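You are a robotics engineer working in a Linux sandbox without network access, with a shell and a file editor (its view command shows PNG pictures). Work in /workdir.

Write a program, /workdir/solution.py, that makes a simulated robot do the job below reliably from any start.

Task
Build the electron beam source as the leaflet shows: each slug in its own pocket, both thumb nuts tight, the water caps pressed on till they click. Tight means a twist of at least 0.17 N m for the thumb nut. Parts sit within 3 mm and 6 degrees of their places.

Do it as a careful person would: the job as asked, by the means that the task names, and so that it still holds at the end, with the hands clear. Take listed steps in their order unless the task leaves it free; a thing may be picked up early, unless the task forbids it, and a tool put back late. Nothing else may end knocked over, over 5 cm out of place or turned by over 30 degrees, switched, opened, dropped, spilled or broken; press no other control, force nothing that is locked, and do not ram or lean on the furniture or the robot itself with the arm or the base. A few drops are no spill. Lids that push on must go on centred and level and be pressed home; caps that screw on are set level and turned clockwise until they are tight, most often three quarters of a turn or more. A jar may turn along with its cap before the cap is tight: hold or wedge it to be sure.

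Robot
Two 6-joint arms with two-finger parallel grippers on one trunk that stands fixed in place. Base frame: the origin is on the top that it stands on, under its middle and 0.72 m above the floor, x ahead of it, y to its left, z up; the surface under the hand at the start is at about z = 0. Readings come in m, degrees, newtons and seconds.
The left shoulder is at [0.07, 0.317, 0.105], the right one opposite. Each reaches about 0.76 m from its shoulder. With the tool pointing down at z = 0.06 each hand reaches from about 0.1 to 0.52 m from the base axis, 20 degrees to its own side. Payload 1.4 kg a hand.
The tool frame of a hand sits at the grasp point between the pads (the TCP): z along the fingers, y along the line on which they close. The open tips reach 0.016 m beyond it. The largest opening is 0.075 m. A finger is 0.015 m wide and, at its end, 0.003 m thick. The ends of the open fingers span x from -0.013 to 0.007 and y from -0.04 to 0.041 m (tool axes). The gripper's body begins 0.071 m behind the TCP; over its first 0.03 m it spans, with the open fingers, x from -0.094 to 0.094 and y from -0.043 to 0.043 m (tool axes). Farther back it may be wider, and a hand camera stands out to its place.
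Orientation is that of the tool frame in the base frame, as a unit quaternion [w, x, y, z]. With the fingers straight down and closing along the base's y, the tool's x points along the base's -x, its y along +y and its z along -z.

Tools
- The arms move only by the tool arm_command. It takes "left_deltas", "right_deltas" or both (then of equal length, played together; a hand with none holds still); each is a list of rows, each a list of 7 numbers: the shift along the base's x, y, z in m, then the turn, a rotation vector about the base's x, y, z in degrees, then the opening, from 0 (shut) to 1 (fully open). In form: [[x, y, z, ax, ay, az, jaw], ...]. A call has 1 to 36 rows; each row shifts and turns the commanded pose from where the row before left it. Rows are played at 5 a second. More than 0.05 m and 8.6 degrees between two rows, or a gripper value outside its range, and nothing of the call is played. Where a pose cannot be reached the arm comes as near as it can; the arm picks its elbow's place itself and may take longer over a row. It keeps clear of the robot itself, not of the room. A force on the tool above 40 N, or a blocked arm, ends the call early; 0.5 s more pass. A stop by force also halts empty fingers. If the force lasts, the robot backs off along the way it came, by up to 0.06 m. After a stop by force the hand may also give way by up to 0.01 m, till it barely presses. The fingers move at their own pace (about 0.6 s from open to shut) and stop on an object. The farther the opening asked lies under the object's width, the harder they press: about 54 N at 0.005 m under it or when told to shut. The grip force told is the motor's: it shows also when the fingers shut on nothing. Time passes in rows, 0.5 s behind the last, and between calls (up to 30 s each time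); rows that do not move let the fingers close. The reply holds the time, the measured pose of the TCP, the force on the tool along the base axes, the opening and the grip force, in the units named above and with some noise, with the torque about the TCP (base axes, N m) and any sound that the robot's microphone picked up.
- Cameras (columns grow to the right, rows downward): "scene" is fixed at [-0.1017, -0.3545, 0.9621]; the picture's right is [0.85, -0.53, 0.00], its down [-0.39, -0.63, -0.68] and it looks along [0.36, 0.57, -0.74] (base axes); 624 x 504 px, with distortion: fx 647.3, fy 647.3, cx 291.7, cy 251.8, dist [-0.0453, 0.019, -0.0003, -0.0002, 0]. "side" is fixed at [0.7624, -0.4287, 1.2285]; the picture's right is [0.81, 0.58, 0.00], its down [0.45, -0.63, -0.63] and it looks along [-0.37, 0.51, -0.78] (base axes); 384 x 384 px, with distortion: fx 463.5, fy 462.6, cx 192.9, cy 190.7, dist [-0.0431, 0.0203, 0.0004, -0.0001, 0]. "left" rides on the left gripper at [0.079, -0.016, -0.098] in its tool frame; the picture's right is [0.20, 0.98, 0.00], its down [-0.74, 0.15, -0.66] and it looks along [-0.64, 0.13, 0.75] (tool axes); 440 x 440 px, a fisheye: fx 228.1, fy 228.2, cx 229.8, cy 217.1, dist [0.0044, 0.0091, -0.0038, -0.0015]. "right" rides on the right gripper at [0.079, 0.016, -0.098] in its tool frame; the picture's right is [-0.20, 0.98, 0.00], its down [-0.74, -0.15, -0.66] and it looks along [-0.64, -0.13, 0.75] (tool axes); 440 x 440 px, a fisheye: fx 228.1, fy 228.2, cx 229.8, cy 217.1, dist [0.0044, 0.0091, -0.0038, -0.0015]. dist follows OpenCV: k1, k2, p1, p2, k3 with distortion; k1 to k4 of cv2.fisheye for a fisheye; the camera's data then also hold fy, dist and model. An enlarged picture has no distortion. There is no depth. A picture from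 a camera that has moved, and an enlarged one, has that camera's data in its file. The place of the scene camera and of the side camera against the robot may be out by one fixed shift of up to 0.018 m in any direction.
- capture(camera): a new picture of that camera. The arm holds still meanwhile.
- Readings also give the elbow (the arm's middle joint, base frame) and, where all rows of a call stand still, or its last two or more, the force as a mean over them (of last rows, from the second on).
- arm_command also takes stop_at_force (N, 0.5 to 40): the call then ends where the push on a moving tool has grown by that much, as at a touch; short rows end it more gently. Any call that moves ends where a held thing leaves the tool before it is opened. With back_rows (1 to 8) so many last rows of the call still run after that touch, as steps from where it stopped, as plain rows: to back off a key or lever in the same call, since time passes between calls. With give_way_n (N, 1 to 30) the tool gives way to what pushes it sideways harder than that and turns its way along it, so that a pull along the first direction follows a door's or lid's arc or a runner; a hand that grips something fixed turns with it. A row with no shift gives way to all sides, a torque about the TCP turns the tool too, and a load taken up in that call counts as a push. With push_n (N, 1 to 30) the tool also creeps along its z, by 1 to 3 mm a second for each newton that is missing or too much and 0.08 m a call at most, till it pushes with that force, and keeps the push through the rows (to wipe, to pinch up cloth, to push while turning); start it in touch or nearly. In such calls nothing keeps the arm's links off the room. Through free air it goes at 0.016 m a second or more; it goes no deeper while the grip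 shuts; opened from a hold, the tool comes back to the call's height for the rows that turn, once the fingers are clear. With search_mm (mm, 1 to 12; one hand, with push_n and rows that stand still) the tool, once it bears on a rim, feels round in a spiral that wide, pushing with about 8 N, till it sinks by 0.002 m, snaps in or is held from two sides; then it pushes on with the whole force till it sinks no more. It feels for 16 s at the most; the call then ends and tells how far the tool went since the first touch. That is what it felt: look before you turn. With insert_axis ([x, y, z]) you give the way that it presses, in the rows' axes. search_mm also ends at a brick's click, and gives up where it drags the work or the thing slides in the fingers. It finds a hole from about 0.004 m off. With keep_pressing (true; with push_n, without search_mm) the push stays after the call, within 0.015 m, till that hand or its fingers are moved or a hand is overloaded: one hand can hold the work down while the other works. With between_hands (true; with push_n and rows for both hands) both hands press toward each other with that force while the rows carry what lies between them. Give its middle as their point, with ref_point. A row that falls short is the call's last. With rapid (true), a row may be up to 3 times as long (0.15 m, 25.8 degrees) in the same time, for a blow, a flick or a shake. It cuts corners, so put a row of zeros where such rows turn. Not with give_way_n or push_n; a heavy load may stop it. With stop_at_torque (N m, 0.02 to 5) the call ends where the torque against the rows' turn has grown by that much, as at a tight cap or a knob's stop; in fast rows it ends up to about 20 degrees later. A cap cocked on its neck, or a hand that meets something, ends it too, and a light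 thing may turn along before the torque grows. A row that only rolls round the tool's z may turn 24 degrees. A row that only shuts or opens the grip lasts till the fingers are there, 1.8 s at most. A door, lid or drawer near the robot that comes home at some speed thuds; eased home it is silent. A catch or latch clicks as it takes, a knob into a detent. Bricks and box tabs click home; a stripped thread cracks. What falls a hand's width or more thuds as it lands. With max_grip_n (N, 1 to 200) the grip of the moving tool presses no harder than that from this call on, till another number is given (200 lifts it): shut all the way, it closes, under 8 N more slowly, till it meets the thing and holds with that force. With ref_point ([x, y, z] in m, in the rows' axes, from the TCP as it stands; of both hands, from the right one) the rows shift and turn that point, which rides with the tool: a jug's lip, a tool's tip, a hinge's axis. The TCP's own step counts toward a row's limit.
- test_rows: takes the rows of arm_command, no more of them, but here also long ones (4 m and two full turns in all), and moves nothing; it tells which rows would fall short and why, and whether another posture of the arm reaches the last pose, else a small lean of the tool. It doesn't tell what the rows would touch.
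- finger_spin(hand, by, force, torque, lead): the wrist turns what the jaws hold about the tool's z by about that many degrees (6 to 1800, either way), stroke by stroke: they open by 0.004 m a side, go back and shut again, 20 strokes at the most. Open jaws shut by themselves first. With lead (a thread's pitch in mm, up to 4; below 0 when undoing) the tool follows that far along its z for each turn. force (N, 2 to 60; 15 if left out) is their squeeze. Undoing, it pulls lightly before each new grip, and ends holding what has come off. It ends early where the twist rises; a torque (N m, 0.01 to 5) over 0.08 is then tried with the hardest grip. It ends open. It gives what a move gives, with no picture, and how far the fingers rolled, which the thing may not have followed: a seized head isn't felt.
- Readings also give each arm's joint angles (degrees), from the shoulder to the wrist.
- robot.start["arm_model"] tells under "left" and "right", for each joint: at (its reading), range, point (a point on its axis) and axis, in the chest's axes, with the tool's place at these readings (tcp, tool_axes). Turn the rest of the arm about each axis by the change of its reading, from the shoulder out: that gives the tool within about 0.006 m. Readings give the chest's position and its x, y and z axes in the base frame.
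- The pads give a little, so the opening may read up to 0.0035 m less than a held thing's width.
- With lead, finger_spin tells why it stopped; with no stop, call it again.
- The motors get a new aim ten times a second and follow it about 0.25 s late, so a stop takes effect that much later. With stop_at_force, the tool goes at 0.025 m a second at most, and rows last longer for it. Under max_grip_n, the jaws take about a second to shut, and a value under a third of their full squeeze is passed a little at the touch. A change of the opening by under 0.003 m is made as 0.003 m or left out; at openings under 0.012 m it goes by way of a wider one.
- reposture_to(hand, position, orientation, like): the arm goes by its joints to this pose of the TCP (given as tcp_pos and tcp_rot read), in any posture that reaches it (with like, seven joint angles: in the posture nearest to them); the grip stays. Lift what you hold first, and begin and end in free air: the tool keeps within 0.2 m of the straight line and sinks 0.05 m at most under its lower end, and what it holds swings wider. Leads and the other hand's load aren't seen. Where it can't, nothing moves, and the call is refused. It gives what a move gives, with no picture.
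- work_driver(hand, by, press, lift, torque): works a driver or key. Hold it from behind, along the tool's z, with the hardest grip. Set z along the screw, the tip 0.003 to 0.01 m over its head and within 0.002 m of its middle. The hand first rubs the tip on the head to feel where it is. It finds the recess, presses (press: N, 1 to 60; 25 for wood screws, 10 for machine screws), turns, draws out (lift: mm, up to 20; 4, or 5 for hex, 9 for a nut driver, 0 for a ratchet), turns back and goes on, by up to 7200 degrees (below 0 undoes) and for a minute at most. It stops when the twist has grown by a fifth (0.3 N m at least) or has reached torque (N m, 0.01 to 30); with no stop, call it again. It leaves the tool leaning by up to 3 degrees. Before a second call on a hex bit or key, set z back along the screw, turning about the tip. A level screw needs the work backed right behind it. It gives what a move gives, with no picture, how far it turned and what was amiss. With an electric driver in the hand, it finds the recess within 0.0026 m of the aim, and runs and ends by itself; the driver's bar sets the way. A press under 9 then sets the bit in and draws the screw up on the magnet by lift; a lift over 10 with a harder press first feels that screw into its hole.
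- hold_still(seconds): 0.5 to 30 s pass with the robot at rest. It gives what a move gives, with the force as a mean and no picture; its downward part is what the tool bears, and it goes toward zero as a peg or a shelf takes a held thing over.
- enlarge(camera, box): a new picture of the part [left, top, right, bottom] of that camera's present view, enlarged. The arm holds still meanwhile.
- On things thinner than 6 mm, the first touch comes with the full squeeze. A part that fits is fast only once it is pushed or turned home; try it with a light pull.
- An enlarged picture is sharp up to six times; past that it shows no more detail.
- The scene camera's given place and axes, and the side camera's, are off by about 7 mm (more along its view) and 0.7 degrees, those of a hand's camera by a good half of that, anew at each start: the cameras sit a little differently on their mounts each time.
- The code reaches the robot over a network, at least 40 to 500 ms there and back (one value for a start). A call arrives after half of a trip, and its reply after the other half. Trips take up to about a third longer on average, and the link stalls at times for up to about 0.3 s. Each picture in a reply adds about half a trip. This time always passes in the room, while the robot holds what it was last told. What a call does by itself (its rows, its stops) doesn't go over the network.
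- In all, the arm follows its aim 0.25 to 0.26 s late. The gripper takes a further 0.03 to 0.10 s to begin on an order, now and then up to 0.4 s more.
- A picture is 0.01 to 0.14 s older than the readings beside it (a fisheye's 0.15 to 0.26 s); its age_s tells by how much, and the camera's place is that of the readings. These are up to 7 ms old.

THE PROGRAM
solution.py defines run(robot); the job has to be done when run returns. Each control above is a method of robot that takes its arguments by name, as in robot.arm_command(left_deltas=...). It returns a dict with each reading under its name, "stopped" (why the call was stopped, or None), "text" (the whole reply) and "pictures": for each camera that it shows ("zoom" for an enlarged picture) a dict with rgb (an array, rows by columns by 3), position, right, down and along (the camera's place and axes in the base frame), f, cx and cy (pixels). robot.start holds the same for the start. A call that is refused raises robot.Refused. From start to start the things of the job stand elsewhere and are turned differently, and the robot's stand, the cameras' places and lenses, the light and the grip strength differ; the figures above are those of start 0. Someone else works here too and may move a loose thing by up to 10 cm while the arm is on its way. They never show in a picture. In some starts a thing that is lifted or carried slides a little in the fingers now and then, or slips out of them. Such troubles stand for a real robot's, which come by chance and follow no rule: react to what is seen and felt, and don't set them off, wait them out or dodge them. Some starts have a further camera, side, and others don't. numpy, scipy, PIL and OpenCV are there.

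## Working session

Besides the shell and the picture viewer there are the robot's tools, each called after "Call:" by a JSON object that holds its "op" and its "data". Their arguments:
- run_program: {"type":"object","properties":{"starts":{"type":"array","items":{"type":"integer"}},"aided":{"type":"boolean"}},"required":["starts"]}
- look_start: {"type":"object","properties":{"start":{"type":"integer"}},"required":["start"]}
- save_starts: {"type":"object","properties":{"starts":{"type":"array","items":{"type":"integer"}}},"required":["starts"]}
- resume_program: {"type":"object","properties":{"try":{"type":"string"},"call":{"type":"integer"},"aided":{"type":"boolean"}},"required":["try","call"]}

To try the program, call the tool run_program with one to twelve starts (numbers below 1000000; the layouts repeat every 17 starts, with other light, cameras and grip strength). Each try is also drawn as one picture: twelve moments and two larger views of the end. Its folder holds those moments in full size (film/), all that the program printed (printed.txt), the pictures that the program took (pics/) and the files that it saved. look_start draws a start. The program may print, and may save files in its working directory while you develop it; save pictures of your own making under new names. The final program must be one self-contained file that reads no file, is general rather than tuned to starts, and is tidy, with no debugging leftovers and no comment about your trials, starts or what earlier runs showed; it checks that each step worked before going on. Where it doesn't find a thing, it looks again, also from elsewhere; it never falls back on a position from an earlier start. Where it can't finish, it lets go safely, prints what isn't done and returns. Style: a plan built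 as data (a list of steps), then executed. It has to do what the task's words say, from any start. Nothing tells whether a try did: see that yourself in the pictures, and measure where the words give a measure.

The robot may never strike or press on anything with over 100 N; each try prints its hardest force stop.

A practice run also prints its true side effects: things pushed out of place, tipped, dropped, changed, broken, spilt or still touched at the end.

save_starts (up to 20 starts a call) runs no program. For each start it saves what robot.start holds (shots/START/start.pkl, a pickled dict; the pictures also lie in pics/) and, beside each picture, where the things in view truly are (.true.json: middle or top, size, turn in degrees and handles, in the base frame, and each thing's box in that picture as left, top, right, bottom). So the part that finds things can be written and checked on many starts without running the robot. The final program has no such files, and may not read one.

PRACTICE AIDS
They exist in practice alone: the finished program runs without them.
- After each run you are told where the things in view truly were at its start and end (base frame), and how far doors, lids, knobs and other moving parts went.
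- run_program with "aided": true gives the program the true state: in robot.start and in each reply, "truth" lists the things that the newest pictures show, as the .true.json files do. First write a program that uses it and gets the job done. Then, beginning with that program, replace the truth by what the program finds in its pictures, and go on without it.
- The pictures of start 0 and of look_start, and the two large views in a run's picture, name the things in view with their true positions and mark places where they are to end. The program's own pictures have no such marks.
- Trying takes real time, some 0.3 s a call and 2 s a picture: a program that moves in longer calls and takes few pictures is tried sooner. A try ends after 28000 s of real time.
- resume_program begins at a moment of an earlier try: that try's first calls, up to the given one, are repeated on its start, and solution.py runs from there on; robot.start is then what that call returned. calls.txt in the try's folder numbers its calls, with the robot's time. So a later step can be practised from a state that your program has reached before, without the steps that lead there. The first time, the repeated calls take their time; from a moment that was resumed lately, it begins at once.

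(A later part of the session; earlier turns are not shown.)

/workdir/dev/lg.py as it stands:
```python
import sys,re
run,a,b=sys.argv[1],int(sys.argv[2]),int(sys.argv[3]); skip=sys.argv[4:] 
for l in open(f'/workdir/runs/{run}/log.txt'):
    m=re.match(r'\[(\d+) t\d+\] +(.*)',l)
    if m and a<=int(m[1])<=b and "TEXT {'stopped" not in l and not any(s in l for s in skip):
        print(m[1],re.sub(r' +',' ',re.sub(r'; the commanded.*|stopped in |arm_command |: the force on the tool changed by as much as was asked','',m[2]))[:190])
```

```bash
cd /workdir; cat src/d_arm.py
```

```text
# ------------------------------------------------------------------------------------------- arms

FLOOR = 38.0    # the arms travel as if the bench were this much higher, in case a part has been moved
LIFT = 55.0


def links(joints):
    """Frames of the upper arm, forearm, wrist and tool, from the arm's foot."""
    q = np.moveaxis(np.asarray(joints, float), -1, 0)
    upper = rot('z', q[0]) @ shift(20, 0, 105) @ rot('y', q[1])
    fore = upper @ shift(z=264) @ rot('y', q[2])
    wrist = fore @ shift(-60, 0, 245) @ rot('y', q[3] - 180)
    return upper, fore, wrist, wrist @ shift(z=-74) @ rot('x', q[4]) @ rot('z', q[5]) @ DOWN @ shift(44, 0, 166.3)


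def solve(tool):
    """Joint angles for tool poses given from the arm's foot; nan where there are none."""
    hub = tool @ shift(-44, 0, -166.3) @ DOWN
    x, y, z = np.moveaxis(hub[..., :3, 3], -1, 0)
    swing = np.arctan2(y, x)
    turn = rot('z', -np.degrees(swing)) @ hub
    pitch = np.arctan2(turn[..., 0, 2], turn[..., 2, 2])
    out, up = np.hypot(x, y) - 20 + 74 * np.sin(pitch), z - 105 + 74 * np.cos(pitch)
    fore = np.hypot(60, 245)
    cosine = (out ** 2 + up ** 2 - 264 ** 2 - fore ** 2) / (2 * 264 * fore)
    bend = np.arccos(np.where(np.abs(cosine) < 1, cosine, np.nan))
    shoulder = np.arctan2(out, up) - np.arctan2(fore * np.sin(bend), 264 + fore * cosine)
    elbow = bend + np.arctan2(60, 245)
    return np.degrees(np.stack([swing, shoulder, elbow, pitch + np.pi - shoulder - elbow,
                                -np.arcsin(turn[..., 1, 2].clip(-1, 1)),
                                np.arctan2(turn[..., 1, 0], turn[..., 1, 1])], -1))


def posture(swing, out, up, pitch, roll, spin):
    """Joint angles that hold the tool so far out and up, turned so from pointing down."""
    return solve(rot('z', swing) @ shift(out, 0, up) @ rot('y', pitch) @ rot('x', roll) @ rot('z', spin) @ DOWN)


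def camera_reading(picture):
    return frame(picture['right'], picture['down'], picture['along'], 1000 * np.array(picture['position']))


class Camera:
    """Takes enlarged pictures of chosen places."""

    def __init__(self, robot, name):
        self.robot, self.name = robot, name
        picture = robot.start['pictures'][name]
        self.f, self.centre = picture['f'], np.array([picture['cx'], picture['cy']])
        self.size = np.array(np.shape(picture['rgb'])[1::-1])
        self.fisheye = picture.get('model') == 'fisheye'
        self.reading = camera_reading(picture)

    def pixels(self, pose, points):
        local = moved(inv(pose), points)
        off = norm(local[..., :2], axis=-1, keepdims=True) + 1e-9
        angle = np.arctan2(off, local[..., 2:])
        return self.centre + self.f * local[..., :2] / off * (angle if self.fisheye else np.tan(angle.clip(0, 1.4)))

    def box(self, pose, points, margin, widest=1000):
        pixels = self.pixels(pose, points).clip(0, self.size)
        middle, half = (pixels.min(0) + pixels.max(0)) / 2, np.ptp(pixels, axis=0) / 2 + margin
        half = np.clip((half / self.size).max() * self.size, self.size / 12, np.minimum(widest, self.size / 2))
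        middle = middle.clip(half, self.size - half)
        return np.r_[middle - half, middle + half]

    def enlarge(self, box):
        return self.robot.enlarge(camera=self.name, box=[int(v) for v in box])['pictures']['zoom']


class Arm:
    """One arm with its hand camera. It learns how its true pose differs from its readings."""

    OFFSETS, PLAY, FOOT, TOOL, SAG = slice(0, 6), slice(6, 12), slice(12, 15), slice(15, 21), slice(21, 24)
    PLAY_SIZE = np.array([0.08, 0.08, 0.1, 0.15, 0.15, 0.2])

    def __init__(self, cell, side):
        self.cell, self.robot, self.side = cell, cell.robot, side
        self.root = shift(60, 300 if side == 'left' else -300)
        self.camera = Camera(self.robot, side)
        self.tiles = [np.r_[self.camera.centre + corner, self.camera.centre + corner + 180] for corner in ([-160, -157], [-20, -157])]
        self.errors = np.zeros(24)
        self.cover = spread(1.2, 0.7, 0.8, 2.5, 1.2, 2, *self.PLAY_SIZE, 16, 16, 6,
                            1, 1, 1, 0.3, 0.3, 0.3, 0.3, 0.4, 0.3)
        self.joints, self.load, self.held, self.parking = None, None, None, None
        self.note(self.robot.start)
        self.aim, self.jaw = self.reading, self.width
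        self.stated_mount = self.mount = inv(self.reading) @ self.camera.reading

    # What is known of the arm

    def note(self, reply):
        w, x, y, z = reply[self.side + '_tcp_rot']
        reading = shift(*1000 * np.array(reply[self.side + '_tcp_pos']))
        reading[:3, :3] = Rotation.from_quat([x, y, z, w]).as_matrix()
        self.width, self.reply = 1000 * reply[self.side + '_width'], reply
        self.cell.sounds += f' {reply["heard"]}' if reply.get('heard') else ''
        self.note_pose(reading)

    def note_pose(self, reading):
        joints = solve(inv(self.root) @ reading)
        if self.joints is not None:
            kept = np.ones(24)
            kept[self.PLAY] = np.exp(-np.abs(joints - self.joints) / 8)
            self.errors, self.cover = self.errors * kept, self.cover * np.outer(kept, kept)
            self.cover[self.PLAY, self.PLAY] += np.diag(self.PLAY_SIZE ** 2 * (1 - kept[self.PLAY] ** 2))
        self.reading, self.joints = reading, joints

    def bending(self, joints, errors):
        """True minus read joint angles."""
        fore = np.radians(joints[..., 1] + joints[..., 2])
        levers = np.stack([np.sin(np.radians(joints[..., 1])), np.sin(fore) - 1,
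                           np.sin(fore + np.radians(joints[..., 3]))], -1)
        out = np.zeros_like(joints) + errors[self.OFFSETS] + errors[self.PLAY]
        out[..., 1:4] += errors[self.SAG] * np.cumsum(levers[..., ::-1], -1)[..., ::-1]
        return out

    def foot(self, errors=None):
        return shift(*(self.errors if errors is None else errors)[self.FOOT]) @ self.cell.stand @ self.root

    def frames(self, joints, errors=None):
        errors = self.errors if errors is None else errors
        *frames, tool = (self.foot(errors) @ link for link in links(joints + self.bending(joints, errors)))
        return *frames, tool @ twist(errors[self.TOOL])

    def joints_for(self, tool):
        true = solve(inv(self.foot()) @ tool @ inv(twist(self.errors[self.TOOL])))
        return true - self.bending(true, self.errors)

    def headroom(self, tools):
        """How far the tool is raised from these poses: less than usual where the joints would run out."""
        return np.where(self.leeway(self.joints_for(shift(z=LIFT) @ tools)) > 1.5, LIFT, LIFT / 2)

    def leeway(self, joints):
        """Degrees to the nearest joint limit."""
        low, high = LIMITS[self.side]
        return np.nan_to_num(np.minimum(joints - low, high - joints).min(-1), nan=-2.0)

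    @property
    def tool(self):
        return self.frames(self.joints)[3]

    @property
    def hitch(self):
        """Why the last move ended early, if it did."""
        return self.reply.get('stopped') or next((why for key, why in self.reply.items() if 'out of reach' in key), None)

    @property
    def parked(self):
        return self.parking is not None and np.abs(self.parking - self.joints).max() < 3

    @property
    def torque(self):
        return self.reply[self.side + '_wrist_torque'][2]

    @property
    def push(self):
        return self.reply[self.side + '_contact_force'][2]

    @property
    def lens(self):
        return self.tool @ self.mount

    def balls(self, joints, width=None):
        """Middles and radii of balls round the links, then round the hand."""
        frames = self.frames(joints)
        hand = hand_balls(self.side, round(min(self.width if width is None else width, STROKE)))
        middles = [moved(frames[k], LINK_BALLS[LINK_BALLS[:, 0] == k, 1:4]) for k in range(3)]
        return np.concatenate(middles + [moved(frames[3], hand[:, :3])], -2), np.r_[LINK_BALLS[:, 4], hand[:, 3]]

    def body(self, joints=None):
        middles, radii = self.balls(self.joints if joints is None else joints)
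        return Balls(middles[radii > 2.9], np.maximum(radii[radii > 2.9], 8))

    def clearance(self, joints, things, width=None, load=None, floor=0.0, swell=1.0, cap=25.0):
        """Least gap, for each set of joint angles, between the things and the arm with a load's points."""
        middles, radii = self.balls(joints, width)
        upper, count = middles[:, :4], len(LINK_BALLS)
        hand, large = middles[:, count:][:, radii[count:] > 10], radii[count:][radii[count:] > 10]
        own = (norm(hand[:, :, None] - upper[:, None], axis=-1) - swell * large[:, None] - radii[:4]).min((1, 2))
        radii = np.minimum(swell * radii, radii + 25 * (swell - 1))
        if load is not None:
            middles = np.concatenate([middles, moved(self.frames(joints)[3], load)], 1)
            radii = np.r_[radii, np.ones(len(load))]
        pedestal = Thing(PEDESTAL_ZONE, self.foot())
        gaps = np.minimum(middles[..., 2] - radii - floor, cap).ravel()
        points, sizes = middles.reshape(-1, 3), np.tile(radii, len(middles))
        for thing in [pedestal] + things:
            near = np.tile(np.arange(len(radii)) >= (3 if thing is pedestal else 0), len(middles))
            if isinstance(thing, Thing):
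                near &= points[:, 2] - sizes < thing.corners[:, 2].max() + cap
            gaps[near] = np.minimum(gaps[near], thing.gaps(points[near], sizes[near], cap))
        return np.minimum(gaps.reshape(len(middles), -1).min(1), own)

    # Seeing

    def view(self, box):
        picture = self.camera.enlarge(box)
        self.note_pose(camera_reading(picture) @ inv(self.stated_mount))
        hand = Thing(hand_shape(self.side, round(self.width)), self.tool)
        if self.load:
            self.load.pose = self.tool @ self.held
        return View(picture, self.lens, [hand, self.cell.other(self).body()] + self.cell.screens())

    def look_at(self, points, margin=12):
        return self.view(self.camera.box(self.lens, points, margin, 115))

    def find_mount(self):
        """Finds how the camera sits on the hand, from the fingers in its picture."""
        outline = Shape(*hand_shape(self.side, round(self.width, 1)).pieces[2::3])
        tips = grid([-30, 10], [-55, 55], [-25, 25])
        view = View(self.camera.enlarge(self.camera.box(self.stated_mount, tips, 0)), self.stated_mount)
        found = fit(outline, shift(), spread(4, 4, 4, 0.35, 0.35, 0.35), view, tries=4)
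        if found.score > 0.7:
            self.mount = inv(found.pose) @ self.stated_mount
        return found.score > 0.7

    def sight(self, view, thing, loose, least, tries=2):
        """Fits a thing to a view, and corrects by it what is known of the arm's errors.

        loose is the covariance of the thing's own pose. The fit is given as the arm then has it.
        """
        def apparent(errors):
            return untwist(inv(thing.pose) @ view.camera @ inv(self.frames(self.joints, errors)[3] @ self.mount) @ thing.pose)

        rates = np.transpose([(apparent(self.errors + 0.01 * e) - apparent(self.errors)) / 0.01 for e in np.eye(24)])
        for doubt in (0.1, 6.0):
            cover = self.cover.copy()
            cover[self.PLAY, self.PLAY] += np.diag(doubt * self.PLAY_SIZE ** 2)
            own = rates @ cover @ rates.T
            found = fit(thing.shape, thing.pose, own + loose, view, thing, tries)
            if found.score > least:
                share = own @ inv(own + loose) @ untwist(inv(thing.pose) @ found.pose)
                for _ in range(3):
                    self.errors = self.errors + cover @ rates.T @ inv(own) @ (share - apparent(self.errors))
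                gain = cover @ rates.T @ inv(own + loose)
                self.cover = cover - gain @ (own + loose - found.cover) @ gain.T
                break
        correction, view.camera = self.lens @ inv(view.camera), self.lens
        return found._replace(pose=correction @ found.pose)

    def look_at_plate(self):
        """Sights the part of the plate that the camera sees best."""
        pixels = self.camera.pixels(self.lens, PLATE_MARKS)
        open_view = (norm(pixels - self.camera.centre, axis=1) < 215) & (pixels[:, 1] < self.camera.centre[1] + 90)
        if open_view.sum() < 4:
            return False
        return self.sight(self.look_at(PLATE_MARKS[open_view], 8), self.cell.plate, np.zeros((6, 6)), 0.48).score > 0.48

    def stations(self, count=2500):
        """Joint angles, spread at random, that hold the hand clear over the bench."""
        joints = posture(*np.random.default_rng(count).uniform(
            [-115, 140, 90, -55, -25, -100], [115, 500, 280, 12, 25, 100], (count, 6)).T)
        return joints[self.leeway(joints) > 4]

    def in_view(self, joints, points):
        """Which points lie in that part of the picture which the fingers leave open."""
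        pixels = self.camera.pixels(self.frames(joints)[3] @ self.mount, points) - self.camera.centre
        return (np.abs(pixels - [0, -65]) < [135, 90]).all(-1)

    def doubt(self, joints):
        """How much a sighting from each set of joint angles would tell."""
        back = inv(self.frames(joints)[3])
        rates = np.stack([untwist(back @ self.frames(joints, self.errors + 0.01 * e)[3]) / 0.01 for e in np.eye(24)], -1)
        return np.linalg.slogdet(rates @ self.cover @ rates.transpose(0, 2, 1) + spread(0.7, 0.7, 0.7, 0.2, 0.2, 0.2))[1]

    # Moving

    def visit(self, stations, merits, room=22.0, but=None):
        """Goes to the best of the stations that it can get to, and tells which that is."""
        order = np.argsort(-merits)[:400]
        things = self.cell.obstacles(self, but)
        for some in np.array_split(order, 1 + len(order) // 40):
            for k in some[self.clearance(stations[some], things, None, self.load_points(), FLOOR) > room][:2]:
                corners = self.find_way(stations[k])
                if corners is not None:
                    self.follow(corners)
                    return k
        raise Trouble(f'the {self.side} arm has nowhere to go')

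    def send(self, readings, rest=1, **options):
        """Plays rows that lead the commanded pose through the given read poses."""
        jaw = float(np.clip(self.jaw / STROKE, 0, 1))
        steps = [step_between(a, b) for a, b in zip([self.aim] + readings, readings)] + [np.zeros(6)] * rest
        rows = [[*map(float, step[:3] / 1000), *map(float, step[3:]), jaw] for step in steps]
        for first in range(0, len(rows), 36):
            try:
                self.note(self.robot.arm_command(**{self.side + '_deltas': rows[first:first + 36]}, **options))
            except self.robot.Refused as refusal:
                raise Trouble(f'a move was refused: {refusal}') from None
            if self.hitch:
                self.aim = self.reading
                return False
        self.aim = readings[-1] if readings else self.aim
        return True

    def slide(self, step, pace=12.0, rest=1, **options):
        """Moves the commanded pose straight by a step in the robot's axes, at pace mm a row."""
        count = int(np.ceil(max(norm(step[:3]) / pace, norm(step[3:]) / 5, 1)))
        return self.send([stepped(self.aim, step * k / count) for k in range(1, count + 1)], rest, **options)

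    def rise(self, height, pace=8.0):
        return self.slide(np.r_[0, 0, height, 0, 0, 0], pace)

    def rise_clear(self):
        """Takes the hand straight up till it is over all that stands on the bench."""
        if self.tool[2, 3] < 105:
            self.aim = self.reading
            self.rise(110 - self.tool[2, 3])

    def draw_in(self):
        """Moves the hand a little toward a place over its own foot, where it hides less of the bench."""
        out = self.reading[:2, 3] - self.root[:2, 3]
        up = np.clip(160 - self.reading[2, 3], 0, 30)
        self.slide(np.r_[-unit(out) * np.clip(norm(out) - 160, 0, 70), up, 0, 0, 0], stop_at_force=14)

    def reading_for(self, tool):
        joints = self.joints_for(tool)
        if np.min(self.leeway(joints)) < -1:
            raise Trouble('the hand cannot reach there')
        return self.root @ links(joints)[3]

    def step_to(self, tool):
        """The step in the robot's axes from the present reading to a true pose of the tool."""
        return step_between(self.reading, self.reading_for(tool))

    def trace(self, tools, **options):
        """Leads the tool through true poses, one to a row, as high over them as it is commanded now."""
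        lead = shift(z=np.clip(self.aim[2, 3] - self.reading[2, 3], -2, 10))
        return self.send(list(lead @ self.reading_for(tools)), **options)

    def reach(self, tool, pace=12.0, **options):
        return self.slide(self.step_to(tool), pace, **options)

    def settle(self, tool, within=0.35):
        """Creeps to a pose in free air, making up for the lag of the soft joints."""
        lag = step_between(self.aim, self.reading)
        for _ in range(6):
            step = self.step_to(tool)
            miss = step_between(self.tool @ shift(z=25), tool @ shift(z=25))
            if norm(miss[:2]) < within and abs(miss[2]) < 3 * within and norm(miss[3:]) < 1.5 * within:
                return
            self.insist(self.slide(0.9 * step, 8.0))
            if norm((step_between(self.aim, self.reading) - lag)[:3]) > 10:
                raise Trouble(f'the {self.side} hand is held up by something')

    def insist(self, arrived):
        if not arrived:
            raise Trouble(f'the {self.side} arm did not get there: {self.hitch}')

    def spans(self, width):
        return -5 < self.width - width < 3

    def holds_load(self):
        return self.spans(self.load.kind.span(inv(self.held)))

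    def mind_load(self):
        if not self.holds_load():
            raise Trouble(f'the {self.load.name} has left the fingers')

    def set_jaw(self, width, **options):
        self.jaw = min(width, STROKE)
        self.send([], 2, **options)

    def load_points(self):
        return None if self.load is None else moved(self.held, self.load.points)

    def travel(self, goal):
        """Goes to the goal's joint angles by a way that is clear of everything."""
        for margin in (14.0, 6.0) if self.leeway(goal) > -1 else ():
            corners = self.find_way(goal, margin)
            if corners is not None:
                return self.follow(corners)
        raise Trouble(f'the {self.side} arm finds no clear way')

    def follow(self, corners):
        readings = []
        for a, b in zip(corners, corners[1:]):
            tools = self.root @ links(np.linspace(a, b, 9))[3]
            steps = np.array([step_between(p, q) for p, q in zip(tools, tools[1:])])
            count = int(8 * max(norm(steps[:, :3], axis=1).max() / 34, norm(steps[:, 3:], axis=1).max() / 7.2)) + 1
            shares = np.r_[0.4, np.arange(count + 1) + 1.0, count + 1.4] / (count + 1.4)
            shares[1:-1] -= 0.2 / (count + 1.4)
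            readings += list(self.root @ links(a + shares[:, None] * (b - a))[3])
        self.aim = self.reading
        self.insist(self.send(readings, 2))

    def byways(self, ends, random, count=70):
        """Joint angles by which a way between two ends may lead: over them, higher up or drawn in."""
        between = ends[0] + random.uniform(-0.3, 1.3, (count, 1)).clip(0, 1) * (ends[1] - ends[0])
        aside = ([0, -5, 85, 70, 0, 0] - between) * [0, 1, 1, 1, 1, 0] + random.normal(0, [20, 12, 15, 15, 15, 50], (count, 6))
        over = self.joints_for(np.array([shift(z=z) @ tool for tool in self.frames(ends)[3] for z in (25, 60)]))
        drawn_in = posture(*random.uniform([ends[:, 0].min() - 15, 110, 70, -15, -10, -100],
                                           [ends[:, 0].max() + 15, 260, 200, 25, 10, 100], (2 * count, 6)).T)
        joints = np.vstack([between + random.uniform(0, 1, (count, 1)) ** 2 * aside, over, drawn_in])
        return joints[self.leeway(joints) > 0]

    def find_way(self, goal, margin=14.0):
        """Corners in joint space from here to the goal, found by growing a tree from either end."""
        things = self.cell.obstacles(self)
        width, load = max(self.width, self.jaw), self.load_points()
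        ends = np.array([self.joints, goal])
        end_gaps, end_points = self.clearance(ends, things, width, load, FLOOR), self.frames(ends)[3][:, :3, 3]

        def free(a, b):
            joints = np.linspace(a, b, int(np.abs((b - a) * [1, 1, 1, 0.7, 0.6, 0.4]).max() / 1.3) + 3)
            away = norm(self.frames(joints)[3][:, None, :3, 3] - end_points, axis=-1)
            needed = (end_gaps - 1.5 + margin / 90 * away).min(1).clip(None, margin)
            return all((self.clearance(joints[some], things, width, load, FLOOR, cap=16) >= needed[some]).all()
                       for some in (slice(1, None, 6), slice(None)))

        if free(*ends):
            return ends
        random, trees = np.random.default_rng(len(self.cell.shunned)), [[[end]] for end in ends]
        for _ in range(6):
            nodes = self.byways(ends, random)
            nodes = nodes[self.clearance(nodes, things, width, load, FLOOR) > margin]
            for node in sorted(nodes, key=lambda joints: norm(ends - joints, axis=1).sum()):
                joined = []
                for tree in sorted(trees, key=len):
                    nearest = sorted(tree, key=lambda way: norm((way[-1] - node) * [1, 1, 1, 1, 1, 0.4]))[:2]
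                    way = next((way for way in nearest if free(way[-1], node)), None)
                    if way and len(tree) <= 25 + 3 * min(map(len, trees)) or way and joined:
                        tree.append(way + [node])
                        joined.append(tree)
                if len(joined) == 2:
                    return straightened(trees[0][-1] + trees[1][-1][-2::-1], free)
        return None


def straightened(corners, free):
    """Leaves out the corners that a way does not need."""
    if len(corners) < 3:
        return corners
    last = next((k for k in range(len(corners) - 1, 1, -1) if free(corners[0], corners[k])), 1)
    return corners[:1] + straightened(corners[last:], free)
```

```bash
cd /workdir/dev; python lg.py 034_start59 660 700 "fit look_at_plate" | head -40; echo; python lg.py 034_start63 815 887 "fit look_at_plate" | head -70; echo; python lg.py 034_start64 250 320 "fit look_at_plate" "fit detect" | head -50
```

```text
673 PULL_TIGHT True 0.025 [0.0, 0.01, 0.03, 0.02, 0.0, -0.01, 0.01, 0.1, 0.27, 0.24, 0.35, 0.32, 0.37, 0.45] 23.1 []
677 fit locate NUT 0.84 w0.79 sh0.96 e89 [ 0.1 -0.3 -0. 0. 0.1 0.3] at [-92.9 25.7 44. ]
677 LOCATE nut True [ 0.1 -0.3 -0. 0. 0.1 0.3]
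677 STATE 16 677
677 LEG nut right cost 28 hold 10 from [ 199.2 -362.2 0. ] to [-93. -26. 50.1] j [ -7. 50. 59. 68. -9. 112.] [ 37. 17. 99. 71. 6. -33.]
680 fit confirm NUT 0.82 w0.80 sh1.00 e93 [-0.8 1.7 -1.2 -0.6 0.3 9.8] at [ 198.4 -360.4 -1.2]
680 PRINT Trouble: the hand cannot reach there
680 STATE recover 680
683 TEXT {} right hand out of reach, approached as far as the arm can: row 5 (row 5: joint 4 at its end (1 is at the shoulder); short by 0.007 m and 0.0 degrees)
683 LEG nut right cost 25 hold 10 from [ 199. -360.2 -0.1] to [-93. -26. 50.1] j [ -23. 50. 59. 68. 8. -103.] [ 37. 17. 99. 71. 6. -33.]
686 fit confirm NUT 0.83 w0.81 sh1.00 e96 [-1.6 -1.6 -1.4 -0.6 0.4 6.5] at [ 197.5 -361.8 -1.5]
688 fit confirm NUT 0.83 w0.82 sh1.00 e93 [-0.4 0.5 -1.5 -0.1 0.5 -8.9] at [ 197.9 -360.7 -1.7]
697 TAKE nut 23.7 57.1
700 fit inspect_load NUT 0.84 w0.82 sh0.79 e75 [-1.9 -0.8 0.2 0.1 0.4 0.6] at [-90.8 -28.2 69.5]

815 TAKE red cap 16.5 58.7
818 fit inspect_load CAP 0.98 w0.98 sh0.45 e40 [-0.6 0.2 0.5 0.2 0.2 -0.1] at [100.5 -37.9 74.5]
824 fit inspect_load CAP 0.98 w0.98 sh0.45 e39 [ 0.1 -0.1 0.1 -0.1 -0.1 0. ] at [100.4 -34.8 61.7]
831 STOP row 6 (right hand)
832 STOP row 5 (right hand)
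832 LOWER red cap 15.1 0.4
833 STOP row 5 (right hand): it sank and bears again, or is held from two sides
833 TEXT {'the right tool went since the first touch': [-0.0002, -0.0009, -0.0143]} the right tool went since the first touch: [-0.0002, -0.0009, -0.0143]
833 FEEL_IN red cap 0.6
834 PUSH 3.7 0.1 16.5 None
835 PUSH 4.2 -0.2 16.5 None
836 PUSH 4.5 -0.5 16.5 None
837 PUSH 5.1 -0.7 16.5 None
838 PUSH 7.8 -1.1 16.5 None
839 PUSH 7.6 -1.8 16.5 None
840 PUSH 10.1 -2.3 16.5 None
841 PUSH 15.1 -2.8 16.5 None
842 PUSH 20.8 -3.3 16.5 None
843 PUSH 27.2 -3.7 16.5 None
844 PUSH 28.5 -5.6 16.5 None
845 PUSH 28.4 -7.7 16.5 None
848 PRINT Trouble: the red cap does not click
848 STATE recover 848
851 LEG red cap right cost 21 hold 20 from [100. -35. 39.8] to [100. -35. 39.8] j [26. 27. 84. 50. 2. 5.] [26. 27. 84. 50. 2. 5.]
853 fit confirm CAP 0.99 w0.98 sh0.82 e73 [ 1.2 0.7 0.3 0. -0.1 0. ] at [101.2 -34.3 40.1]
855 fit confirm CAP 0.95 w0.90 sh1.00 e83 [ 0.3 0.3 0.4 0.1 -0.1 0.5] at [101.2 -34.2 40.2]
859 TAKE red cap 16.5 58.9
862 fit inspect_load CAP 0.99 w0.98 sh0.55 e50 [ 0. -0.7 0.4 -0.1 0.9 -0.3] at [ 99.6 -35.9 72.5]
867 fit inspect_load CAP 0.99 w0.98 sh0.55 e49 [-0. -0. 0. 0.1 -0.3 0. ] at [100.4 -35.5 62. ]
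874 STOP row 8 (right hand)
874 LOWER red cap 1.1 2.4
875 PUSH 4.2 0.6 16.5 None
876 PUSH 9.7 0.0 16.5 None
877 PUSH 12.8 -0.4 16.5 None
878 TEXT {'heard': 'snap'} heard: snap
878 PUSH 14.0 -1.7 16.5 snap
883 fit locate CAP 0.96 w0.93 sh1.00 e85 [ 0.4 0.1 0.3 0.4 -0.7 0. ] at [100.4 -34.9 40.1]
883 LOCATE red cap True [ 0.4 -0.1 0.3 -0. -0.8 0. ]
883 PRINT all done

253 fit locate LINER 0.96 w0.95 sh0.86 e169 [ 0.2 0.4 0.4 -0.1 0. -0. ] at [ -9.8 -24.6 43.5]
253 LOCATE liner True [-0.3 0.4 0.4 -0.1 -0.1 -0. ]
253 STATE 3 253
253 LEG liner right cost 25 hold 0 from [-163.4 -145.1 0. ] to [-10. 25. 43.1] j [ 26. -25. 147. 63. 1. -45.] [ 40. 23. 90. 71. 1. -57.]
256 fit confirm LINER 0.91 w0.90 sh1.00 e177 [-1.1 -0.9 -0.8 -0.1 0.2 1.2] at [-164.5 -146. -0.8]
257 TEXT {} right hand out of reach, approached as far as the arm can: row 1 (row 1: the arm would meet the robot's body; short by 0.01 m and 0.0 degrees)
257 PRINT Trouble: the right arm did not get there: row 1 (row 1: the arm would meet the robot's body; short by 0.01 m and 0.0 degrees)
257 STATE recover 257
260 LEG liner right cost 32 hold 20 from [-163.9 -145.6 -0.1] to [-10. 25. 43.1] j [ 22. -1. 136. 68. 8. -23.] [ 63. 18. 103. 65. -19. 84.]
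262 fit confirm LINER 0.99 w0.99 sh1.00 e186 [-2.2 0.1 -0.3 -0.1 0.4 -0. ] at [-166.1 -145.5 -0.4]
264 fit confirm LINER 0.10 w0.10 sh0.92 e-140 [ 5.1 13. 0.8 -0. -0.1 0.1] at [-160.3 -132.3 0.6]
264 fit confirm LINER 0.10 w0.09 sh0.92 e-142 [ 4.9 13. 1.2 0.1 -0.3 0. ] at [-160.5 -132.3 1.1]
265 TEXT {} right hand out of reach, approached as far as the arm can: row 9 (row 9: joint 4 at its end (1 is at the shoulder); short by 0.003 m and 0.0 degrees)
268 fit confirm LINER 0.06 w0.03 sh1.00 e-185 [ 9.6 -9.1 1.1 -0.3 -0. 0.2] at [-155.8 -154.3 0.9]
268 fit confirm LINER 0.12 w0.07 sh1.00 e-161 [ 7.6 -16.5 8.2 -2. 0.5 2.1] at [-157.8 -161.8 8. ]
268 PRINT Trouble: the liner is not where it was
268 STATE recover 268
272 LEG liner right cost 24 hold 0 from [-130.5 -215.6 0. ] to [-10. 25. 43.1] j [ -8. -22. 145. 61. 1. -35.] [ 40. 23. 90. 71. 1. -57.]
275 fit confirm LINER 0.94 w0.92 sh1.00 e189 [-3.7 5.8 -0.4 -0.4 -0. -1.1] at [-134.2 -209.8 -0.4]
276 TEXT {} right hand out of reach, approached as far as the arm can: row 4 (row 4: the arm would meet the robot's body; short by 0.007 m and 0.0 degrees)
276 PRINT Trouble: the right arm did not get there: row 4 (row 4: the arm would meet the robot's body; short by 0.007 m and 0.0 degrees)
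276 STATE recover 276
278 TEXT {} right hand out of reach, approached as far as the arm can: row 1 (row 1: the arm would meet the robot's body; short by 0.007 m and 0.0 degrees)
278 LEG liner right cost 30 hold 10 from [-133.8 -209.7 -0.1] to [-10. 25. 43.1] j [ 33. -17. 145. 64. -6. 42.] [58. 21. 95. 71. -9. 74.]
279 TEXT {} right hand out of reach, approached as far as the arm can: row 24 (row 24: the arm would meet the robot's body; short by 0.003 m and 3.0 degrees)
279 PRINT Trouble: the right arm did not get there: row 24 (row 24: the arm would meet the robot's body; short by 0.003 m and 3.0 degrees)
279 STATE recover 279
280 LEG liner right cost 31 hold 20 from [-133.8 -209.7 -0.1] to [-10. 25. 43.1] j [ -9. 0. 135. 68. 7. -20.] [ 63. 18. 103. 65. -19. 84.]
282 fit confirm LINER 0.98 w0.98 sh1.00 e184 [-2.6 0.9 -0. 0.1 0.5 -0.6] at [-136.4 -208.9 -0.1]
284 fit confirm LINER 0.98 w0.97 sh1.00 e182 [ 0.6 -0.3 -0. 0.1 0.1 -0.1] at [-134.8 -209.4 -0.1]
290 TAKE liner 36.0 56.9
294 fit inspect_load LINER 0.87 w0.82 sh0.92 e129 [-0.2 0.9 0.1 0.1 0. -0.1] at [-12. 23.6 69.8]
302 fit inspect_load LINER 0.86 w0.83 sh0.92 e127 [-0.1 -0. -0. -0. 0.1 0.1] at [-10.9 25.2 55.1]
306 STOP row 5 (right hand)
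307 STOP row 4 (right hand)
307 LOWER liner 3.3 0.3
308 TEXT {'the right tool went since the first touch': [-0.0021, 0.004, -0.003]} the right tool went since the first touch: [-0.0021, 0.004, -0.003]
308 FEEL_IN liner -1.3
313 fit locate LINER 0.97 w0.96 sh0.98 e174 [-0.3 -0.2 0.4 -5. -0.2 -0. ] at [-10.3 24.8 43.5]
313 LOCATE liner True [ 0.1 0.3 0.4 4.3 2.7 -0. ]
318 fit locate LINER 0.88 w0.83 sh0.86 e139 [ 0.1 -0.7 0.3 -4.8 -0.2 0.1] at [-9.9 24.3 43.4]
318 LOCATE liner True [-0.4 0.5 0.3 4.1 2.6 0.1]
318 PRINT Trouble: the liner sits 0 mm and 5 degrees off
318 STATE recover 318
319 LEG liner right cost 22 hold 10 from [-9.9 24.3 43.4] to [-10. 25. 43.1] j [47. 21. 92. 65. -3. -4.] [45. 17. 96. 60. 1. -3.]
```

```bash
cd /workdir; cat src/f_route.py; sed -n '160,220p' src/b_models.py
```

```text
# ----------------------------------------------------------------------------------------- routes

Leg = namedtuple('Leg', 'cost part arm hold start end final')
LEAN = 14.0         # a part that is being turned over may be let go leaning by this much
HOPELESS = 240.0    # a grip that costs more is not tried


def from_above(place, tips, spins, pitches):
    """Poses of the tool over a place, pitched either way, with the fingertips so high."""
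    spins, pitches = grid(spins, np.unique(np.outer([1, -1], pitches))).T
    heights = tips + 5 * np.cos(np.radians(pitches)) + 6 * np.abs(np.sin(np.radians(pitches)))
    return shift(*place[:2], heights) @ rot('z', spins) @ rot('y', pitches) @ DOWN @ shift(z=-11)


@lru_cache(maxsize=None)
def holds(kind):
    """Poses of the tool in the frame of a part that it holds."""
    poses = [from_above([kind.grip_x, 0], kind.tips, kind.spins, [0, 10, 20, 30, 38, 45])]
    if not kind.repeat:    # a round part may lie on its side or stand on its head
        pitches = np.outer([1, -1], [52, 58, 68, 79, 90, 102, 115, 127]).ravel()
        poses.append(shift(z=kind.shape.middle[2] + 1) @ rot('y', pitches) @ DOWN @ shift(z=-12.8))
        poses.append(inv(kind.falls()[1]) @ from_above([0, 0], max(kind.shape.high[2] - 16, 1.5), (0,), [38, 45]))
    if kind.shape is POLE:    # lying flat, it is taken by its edges where these are parallel
        for flat in kind.falls()[1:]:
            poses.append(inv(flat) @ from_above(moved(flat, [(-33, 0, 33)])[0], 1.2, (0, 180), [0, 15, 30, 35, 40]))
    return np.vstack(poses)


def twins(kind, pose):
    """The poses in which a part looks the same as in this one."""
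    return pose @ rot('z', np.arange(0, 360, kind.repeat or 15))


def rate(arm, part, poses, grips, lift=None, steepest=None):
    """For each grip: the cost of taking a part at the best of the poses, and that pose.

    With a lift, it is the cost of leaving the part there, coming from so high.
    """
    tools, taking = poses[:, None] @ grips, lift is None
    steepest = steepest or (61 if Thing(part.shape, poses[0]).middle[2] > 30 else 50)
    lifts = arm.headroom(tools) if taking else lift
    low, high = arm.joints_for(tools), arm.joints_for(shift(z=lifts) @ tools)
    room, slant = np.minimum(arm.leeway(low), arm.leeway(high)), np.degrees(np.arccos(-tools[..., 2, 2].clip(-1, 1)))
    lean = np.degrees(np.arccos(poses[:, 2, 2].clip(-1, 1)))[:, None]
    costs = np.where((room > 1.5) & (slant < steepest) & (np.abs(tools[..., 2, 1]) < 0.25),
                     0.15 * slant + (slant - 39).clip(0) * (tools[..., 2, 3] < 35) + 50 * np.abs(tools[..., 2, 1])
                     + (10 - room).clip(0) + 20 * (room < 2.5) + np.abs(low[..., 4:]).sum(-1) / 60
                     + (low[..., 2] - 130).clip(0) / 2 + lean - lean.min() + 15 * taking * (lifts < LIFT), np.inf)
    for who, tool in arm.cell.shunned:
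        near, askew = norm((tools - tool)[..., :3, 3], axis=-1) < 15, norm((tools - tool)[..., :3, :3], axis=(-1, -2))
        costs += (who is arm) * near * (6 * (askew < 0.5) + 12 * (askew < 0.15))
    things, spans = arm.cell.obstacles(arm, part, parked=True), np.array([part.kind.span(grip) for grip in grips])
    for joints, wider, swell, least, penalty, growth in (
            (low, 6, 1.1, 0.3, 40, 12), (high, 6, 1.0, 4.0, 20, 6), (low, 18 if taking else 8, 1.5, -0.4, 8, 0.3)):
        for span in set(spans):
            left = (costs < HOPELESS) & (spans == span)
            if left.any():
                short = least - arm.clearance(joints[left], things, span + wider, swell=swell, cap=6)
                costs[left] += (short > 0) * (penalty + growth * short ** 2)
    return np.where(costs < HOPELESS, costs, np.inf).min(0), poses[costs.argmin(0)]


def berths(cell, part):
    """Poses in which a part can be left on free bench, within easy reach of either arm or of both."""
    spots = grid(np.arange(BENCH[0][0] + 40, BENCH[0][1], 15), np.arange(BENCH[1][0] + 30, BENCH[1][1] - 30, 15), [6])
    radii, things = np.full(len(spots), norm(part.shape.high - part.shape.middle)), cell.obstacles(cell.arms[0], part)[:-1]
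    room = np.min([thing.gaps(spots, radii, 60) for thing in things + [Thing(PEDESTAL_ZONE, cell.arms[0].foot())]], axis=0)
    local = [moved(inv(arm.foot()), spots) for arm in cell.arms]
    strain = [np.abs(norm(points[:, :2], axis=1) - 320) + (60 - points[:, 0]).clip(0) for points in local]
    chosen = {k for effort in (*strain, np.maximum(*strain))
              for k in best_cells(np.where(room > 15, room - 0.4 * effort, -np.inf), spots, 90, 3)}
    ways = [rot('z', turn) for turn in range(0, part.kind.repeat or 1, 30)]
    for rest in part.kind.falls() if tilt(part.pose) > 30 else []:
        if rest[2, :3] @ part.pose[2, :3] > -0.5 if part.kind.repeat else tilt(rest) < 135:
            ways += [rot('z', turn) @ rest for turn in range(0, 360, 30 if part.kind.repeat else 45)]
    return [shift(*spots[k, :2]) @ way for k in sorted(chosen) for way in ways]


def landings(part, berth):
    """The poses in which the part may be let go so that it comes to rest at the berth."""
    poses = twins(part.kind, berth)
    if part.kind.repeat or tilt(part.pose) < tilt(berth) + 30:
        return poses
    lean = LEAN + 90 - part.kind.lies
    return np.vstack([poses] + [part.kind.grounded(poses @ rot('y', way * lean)) for way in (1, -1)])


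def shortest_way(lengths):
    """Nodes from 0 to 1; empty if they are not joined."""
    _, before = dijkstra(lengths.T, indices=1, return_predecessors=True)
    way = [0]
    while before[way[-1]] >= 0:
        way.append(int(before[way[-1]]))
    return way if way[-1] == 1 else []


def first_leg(cell, part, step, relay):
    """The first leg of the best route to the step's seat: straight there, or by way of berths.

    A part that is in a hand already sets out in the grip that it has.
    """
    stops = berths(cell, part) if relay else []
    holder = next((arm for arm in cell.arms if arm.load is part), None)
    grips = np.vstack([[inv(holder.held)], holds(part.kind)]) if holder else holds(part.kind)
    takes, gives = np.full((2, 2, len(stops) + 2, len(grips)), np.inf)
    starts, ends = np.zeros((2, *takes.shape, 4, 4))
    for a, arm in enumerate(cell.arms):
        if not holder:
            takes[a, 0], starts[a, 0] = rate(arm, part, twins(part.kind, part.pose), grips)
        takes[a, 0, 0] = 0 if arm is holder else takes[a, 0, 0]
        gives[a, 1], ends[a, 1] = rate(arm, part, twins(part.kind, step.seat), grips, step.lift, step.slant)
        for k, berth in enumerate(stops, 2):
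            takes[a, k], starts[a, k] = rate(arm, part, twins(part.kind, berth), grips)
            gives[a, k], ends[a, k] = rate(arm, part, landings(part, berth), grips, LIFT)
    legs = (takes[:, :, None] + gives[:, None] + 15).transpose(1, 2, 0, 3)
    way = shortest_way(legs.min((2, 3)))
    if not way:
        return None
    a, h = np.unravel_index(legs[0, way[1]].argmin(), legs.shape[2:])
    return Leg(sum(legs[i, j].min() for i, j in zip(way, way[1:])), part, cell.arms[a], grips[h],
               starts[a, 0, h], ends[a, way[1], h], way[1] == 1)


def choose_leg(cell, parts, step):
    for relay in (False, True):
        legs = [leg for leg in (first_leg(cell, part, step, relay) for part in parts) if leg]
        if legs and (relay or min(leg.cost for leg in legs) < 48):
            return min(legs, key=lambda leg: leg.cost)
    raise Impasse(f'no way is found to bring the {step.part} to its place')
    block([-115, 45], [-1000, -675], [0, 145], None))] + [Thing(Shape(*easel(300)), shift(200, -770))]
UNKNOWN_PARTS = Thing(Shape(block(*BENCH, [0, 72], None)), shift())


# -------------------------------------------------------------------------------------- the robot

TRUNK = Shape(Lathe([(0, 60), (51, 60), (51, 0)], pitch=None), block([-36, 36], [-30, 30], [50, 105], None),
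              Hull([(x - 0.358 * up, y, 100 + up) for x, y, up in grid([-22, 22], [-20, 20], [0, 600])], None))
PEDESTAL = Shape(block([-37, 37], [-101, 101], [0, 8], None), Lathe([(0, 150), (48, 150), (48, 0)], pitch=None))
PEDESTAL_ZONE = Shape(block([-42, 42], [-114, 114], [0, 61], None), Lathe([(0, 160), (63, 160), (63, 0)], pitch=None))
DOWN = np.diag([-1.0, 1.0, -1.0, 1.0])
LIMITS = {'left': np.array([[-168, -80, 30, -86.5, -80, -115], [145, 114, 168, 86.5, 80, 115]]),
          'right': np.array([[-145, -80, 30, -86.5, -80, -115], [168, 114, 168, 86.5, 80, 115]])}
STROKE = 75.0
FINGERTIP = 17.0

# Outlines of the left hand's fingers as its camera sees them: x, outward from the pad, z.
FINGER_OUTLINES = {
    -1: [(-53.0, 1.9, -34.6), (-11.9, -0.6, 11.6), (1.7, -0.2, 18.7), (3.6, 2.2, 18.1), (4.1, 7.2, -11.0), (4.2, 25.4, -55.0)],
    1: [(-50.2, 2.7, -33.8), (-8.3, 0.7, 15.3), (2.0, 1.7, 18.4), (4.4, 3.4, 17.0), (4.3, 8.5, -10.7), (4.5, 24.5, -49.5)]}
# Sections through a finger: z, from x, to x, thickness.
FINGER_SECTIONS = [(FINGERTIP, -7, 5.5, 3), (12, -13, 6, 4), (6, -18, 6, 5), (-1, -24, 6, 6), (-10, -32, 6, 8),
                   (-20, -41, 6, 12), (-32, -53, 6, 17), (-45, -72, 6, 23), (-58, -92, 6, 27)]


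@lru_cache(maxsize=None)
def hand_shape(side, width):
    """The gripper at an opening, for what it hides and with the edges of its fingers."""
    mirror = 1 if side == 'left' else -1
    pieces = [block([-92, 9], [-72, 72], [-92, -60], None), Lathe([(0, -60), (32, -60), (32, -200)], -44, 0, None)]
    for finger, outline in FINGER_OUTLINES.items():
        pieces.append(Lines([(x, mirror * finger * (width / 2 + y), z) for x, y, z in outline], pitch=1.2))
        for sections in (FINGER_SECTIONS[:5], FINGER_SECTIONS[4:]):
            pieces.append(Hull([(x, finger * (width / 2 + y), z + 1) for z, *xs, thickness in sections
                                for x in xs for y in (-0.5, thickness + 1)], None))
    return Shape(*pieces)


@lru_cache(maxsize=None)
def hand_balls(side, width):
    """Rows of x, y, z and radius in the tool frame."""
    rows = []
    for z, back, front, thickness in FINGER_SECTIONS:
        radius = thickness / 2
        for x in np.linspace(back + radius, front - radius, 5):
            rows += [(x, finger * (width / 2 + radius), min(z, FINGERTIP - radius), radius) for finger in (-1, 1)]
    rows += [(x, y, -81, 20) for x in (-76, -44, -10) for y in (-32, 0, 32)]
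    rows += [(x, y, -70, 16) for x in (-80, -44, -8) for y in (width / 2 + 20, -width / 2 - 20)]
    rows += [(-44, 0, -115, 38), (-44, 0, -150, 38), (-74, 0, -104, 22)]
    lens = np.array([86, -16 if side == 'left' else 16, -107])
    rows += [(*lens, 24)] + [(*(lens + share * ([-44, 0, -125] - lens)), 12) for share in (0.25, 0.4, 0.55, 0.7)]
    return np.array(rows, float)


# Balls round the links: index of the link's frame, x, y, z, radius.
LINK_BALLS = np.array([(0, 0, 0, z, 42) for z in (60, 110, 160)] + [
    (0, 0, 0, 215, 52), (0, 0, 0, 264, 56), (1, -50, 0, 15, 56), (1, -58, 0, 65, 50), (1, -60, 0, 115, 38),
    (1, -60, 0, 160, 38), (1, -60, 0, 205, 40), (1, -60, 0, 245, 48),
    (2, 0, 0, -74, 45), (2, 45, 0, -74, 45), (2, 25, 0, -30, 42)], float)
```

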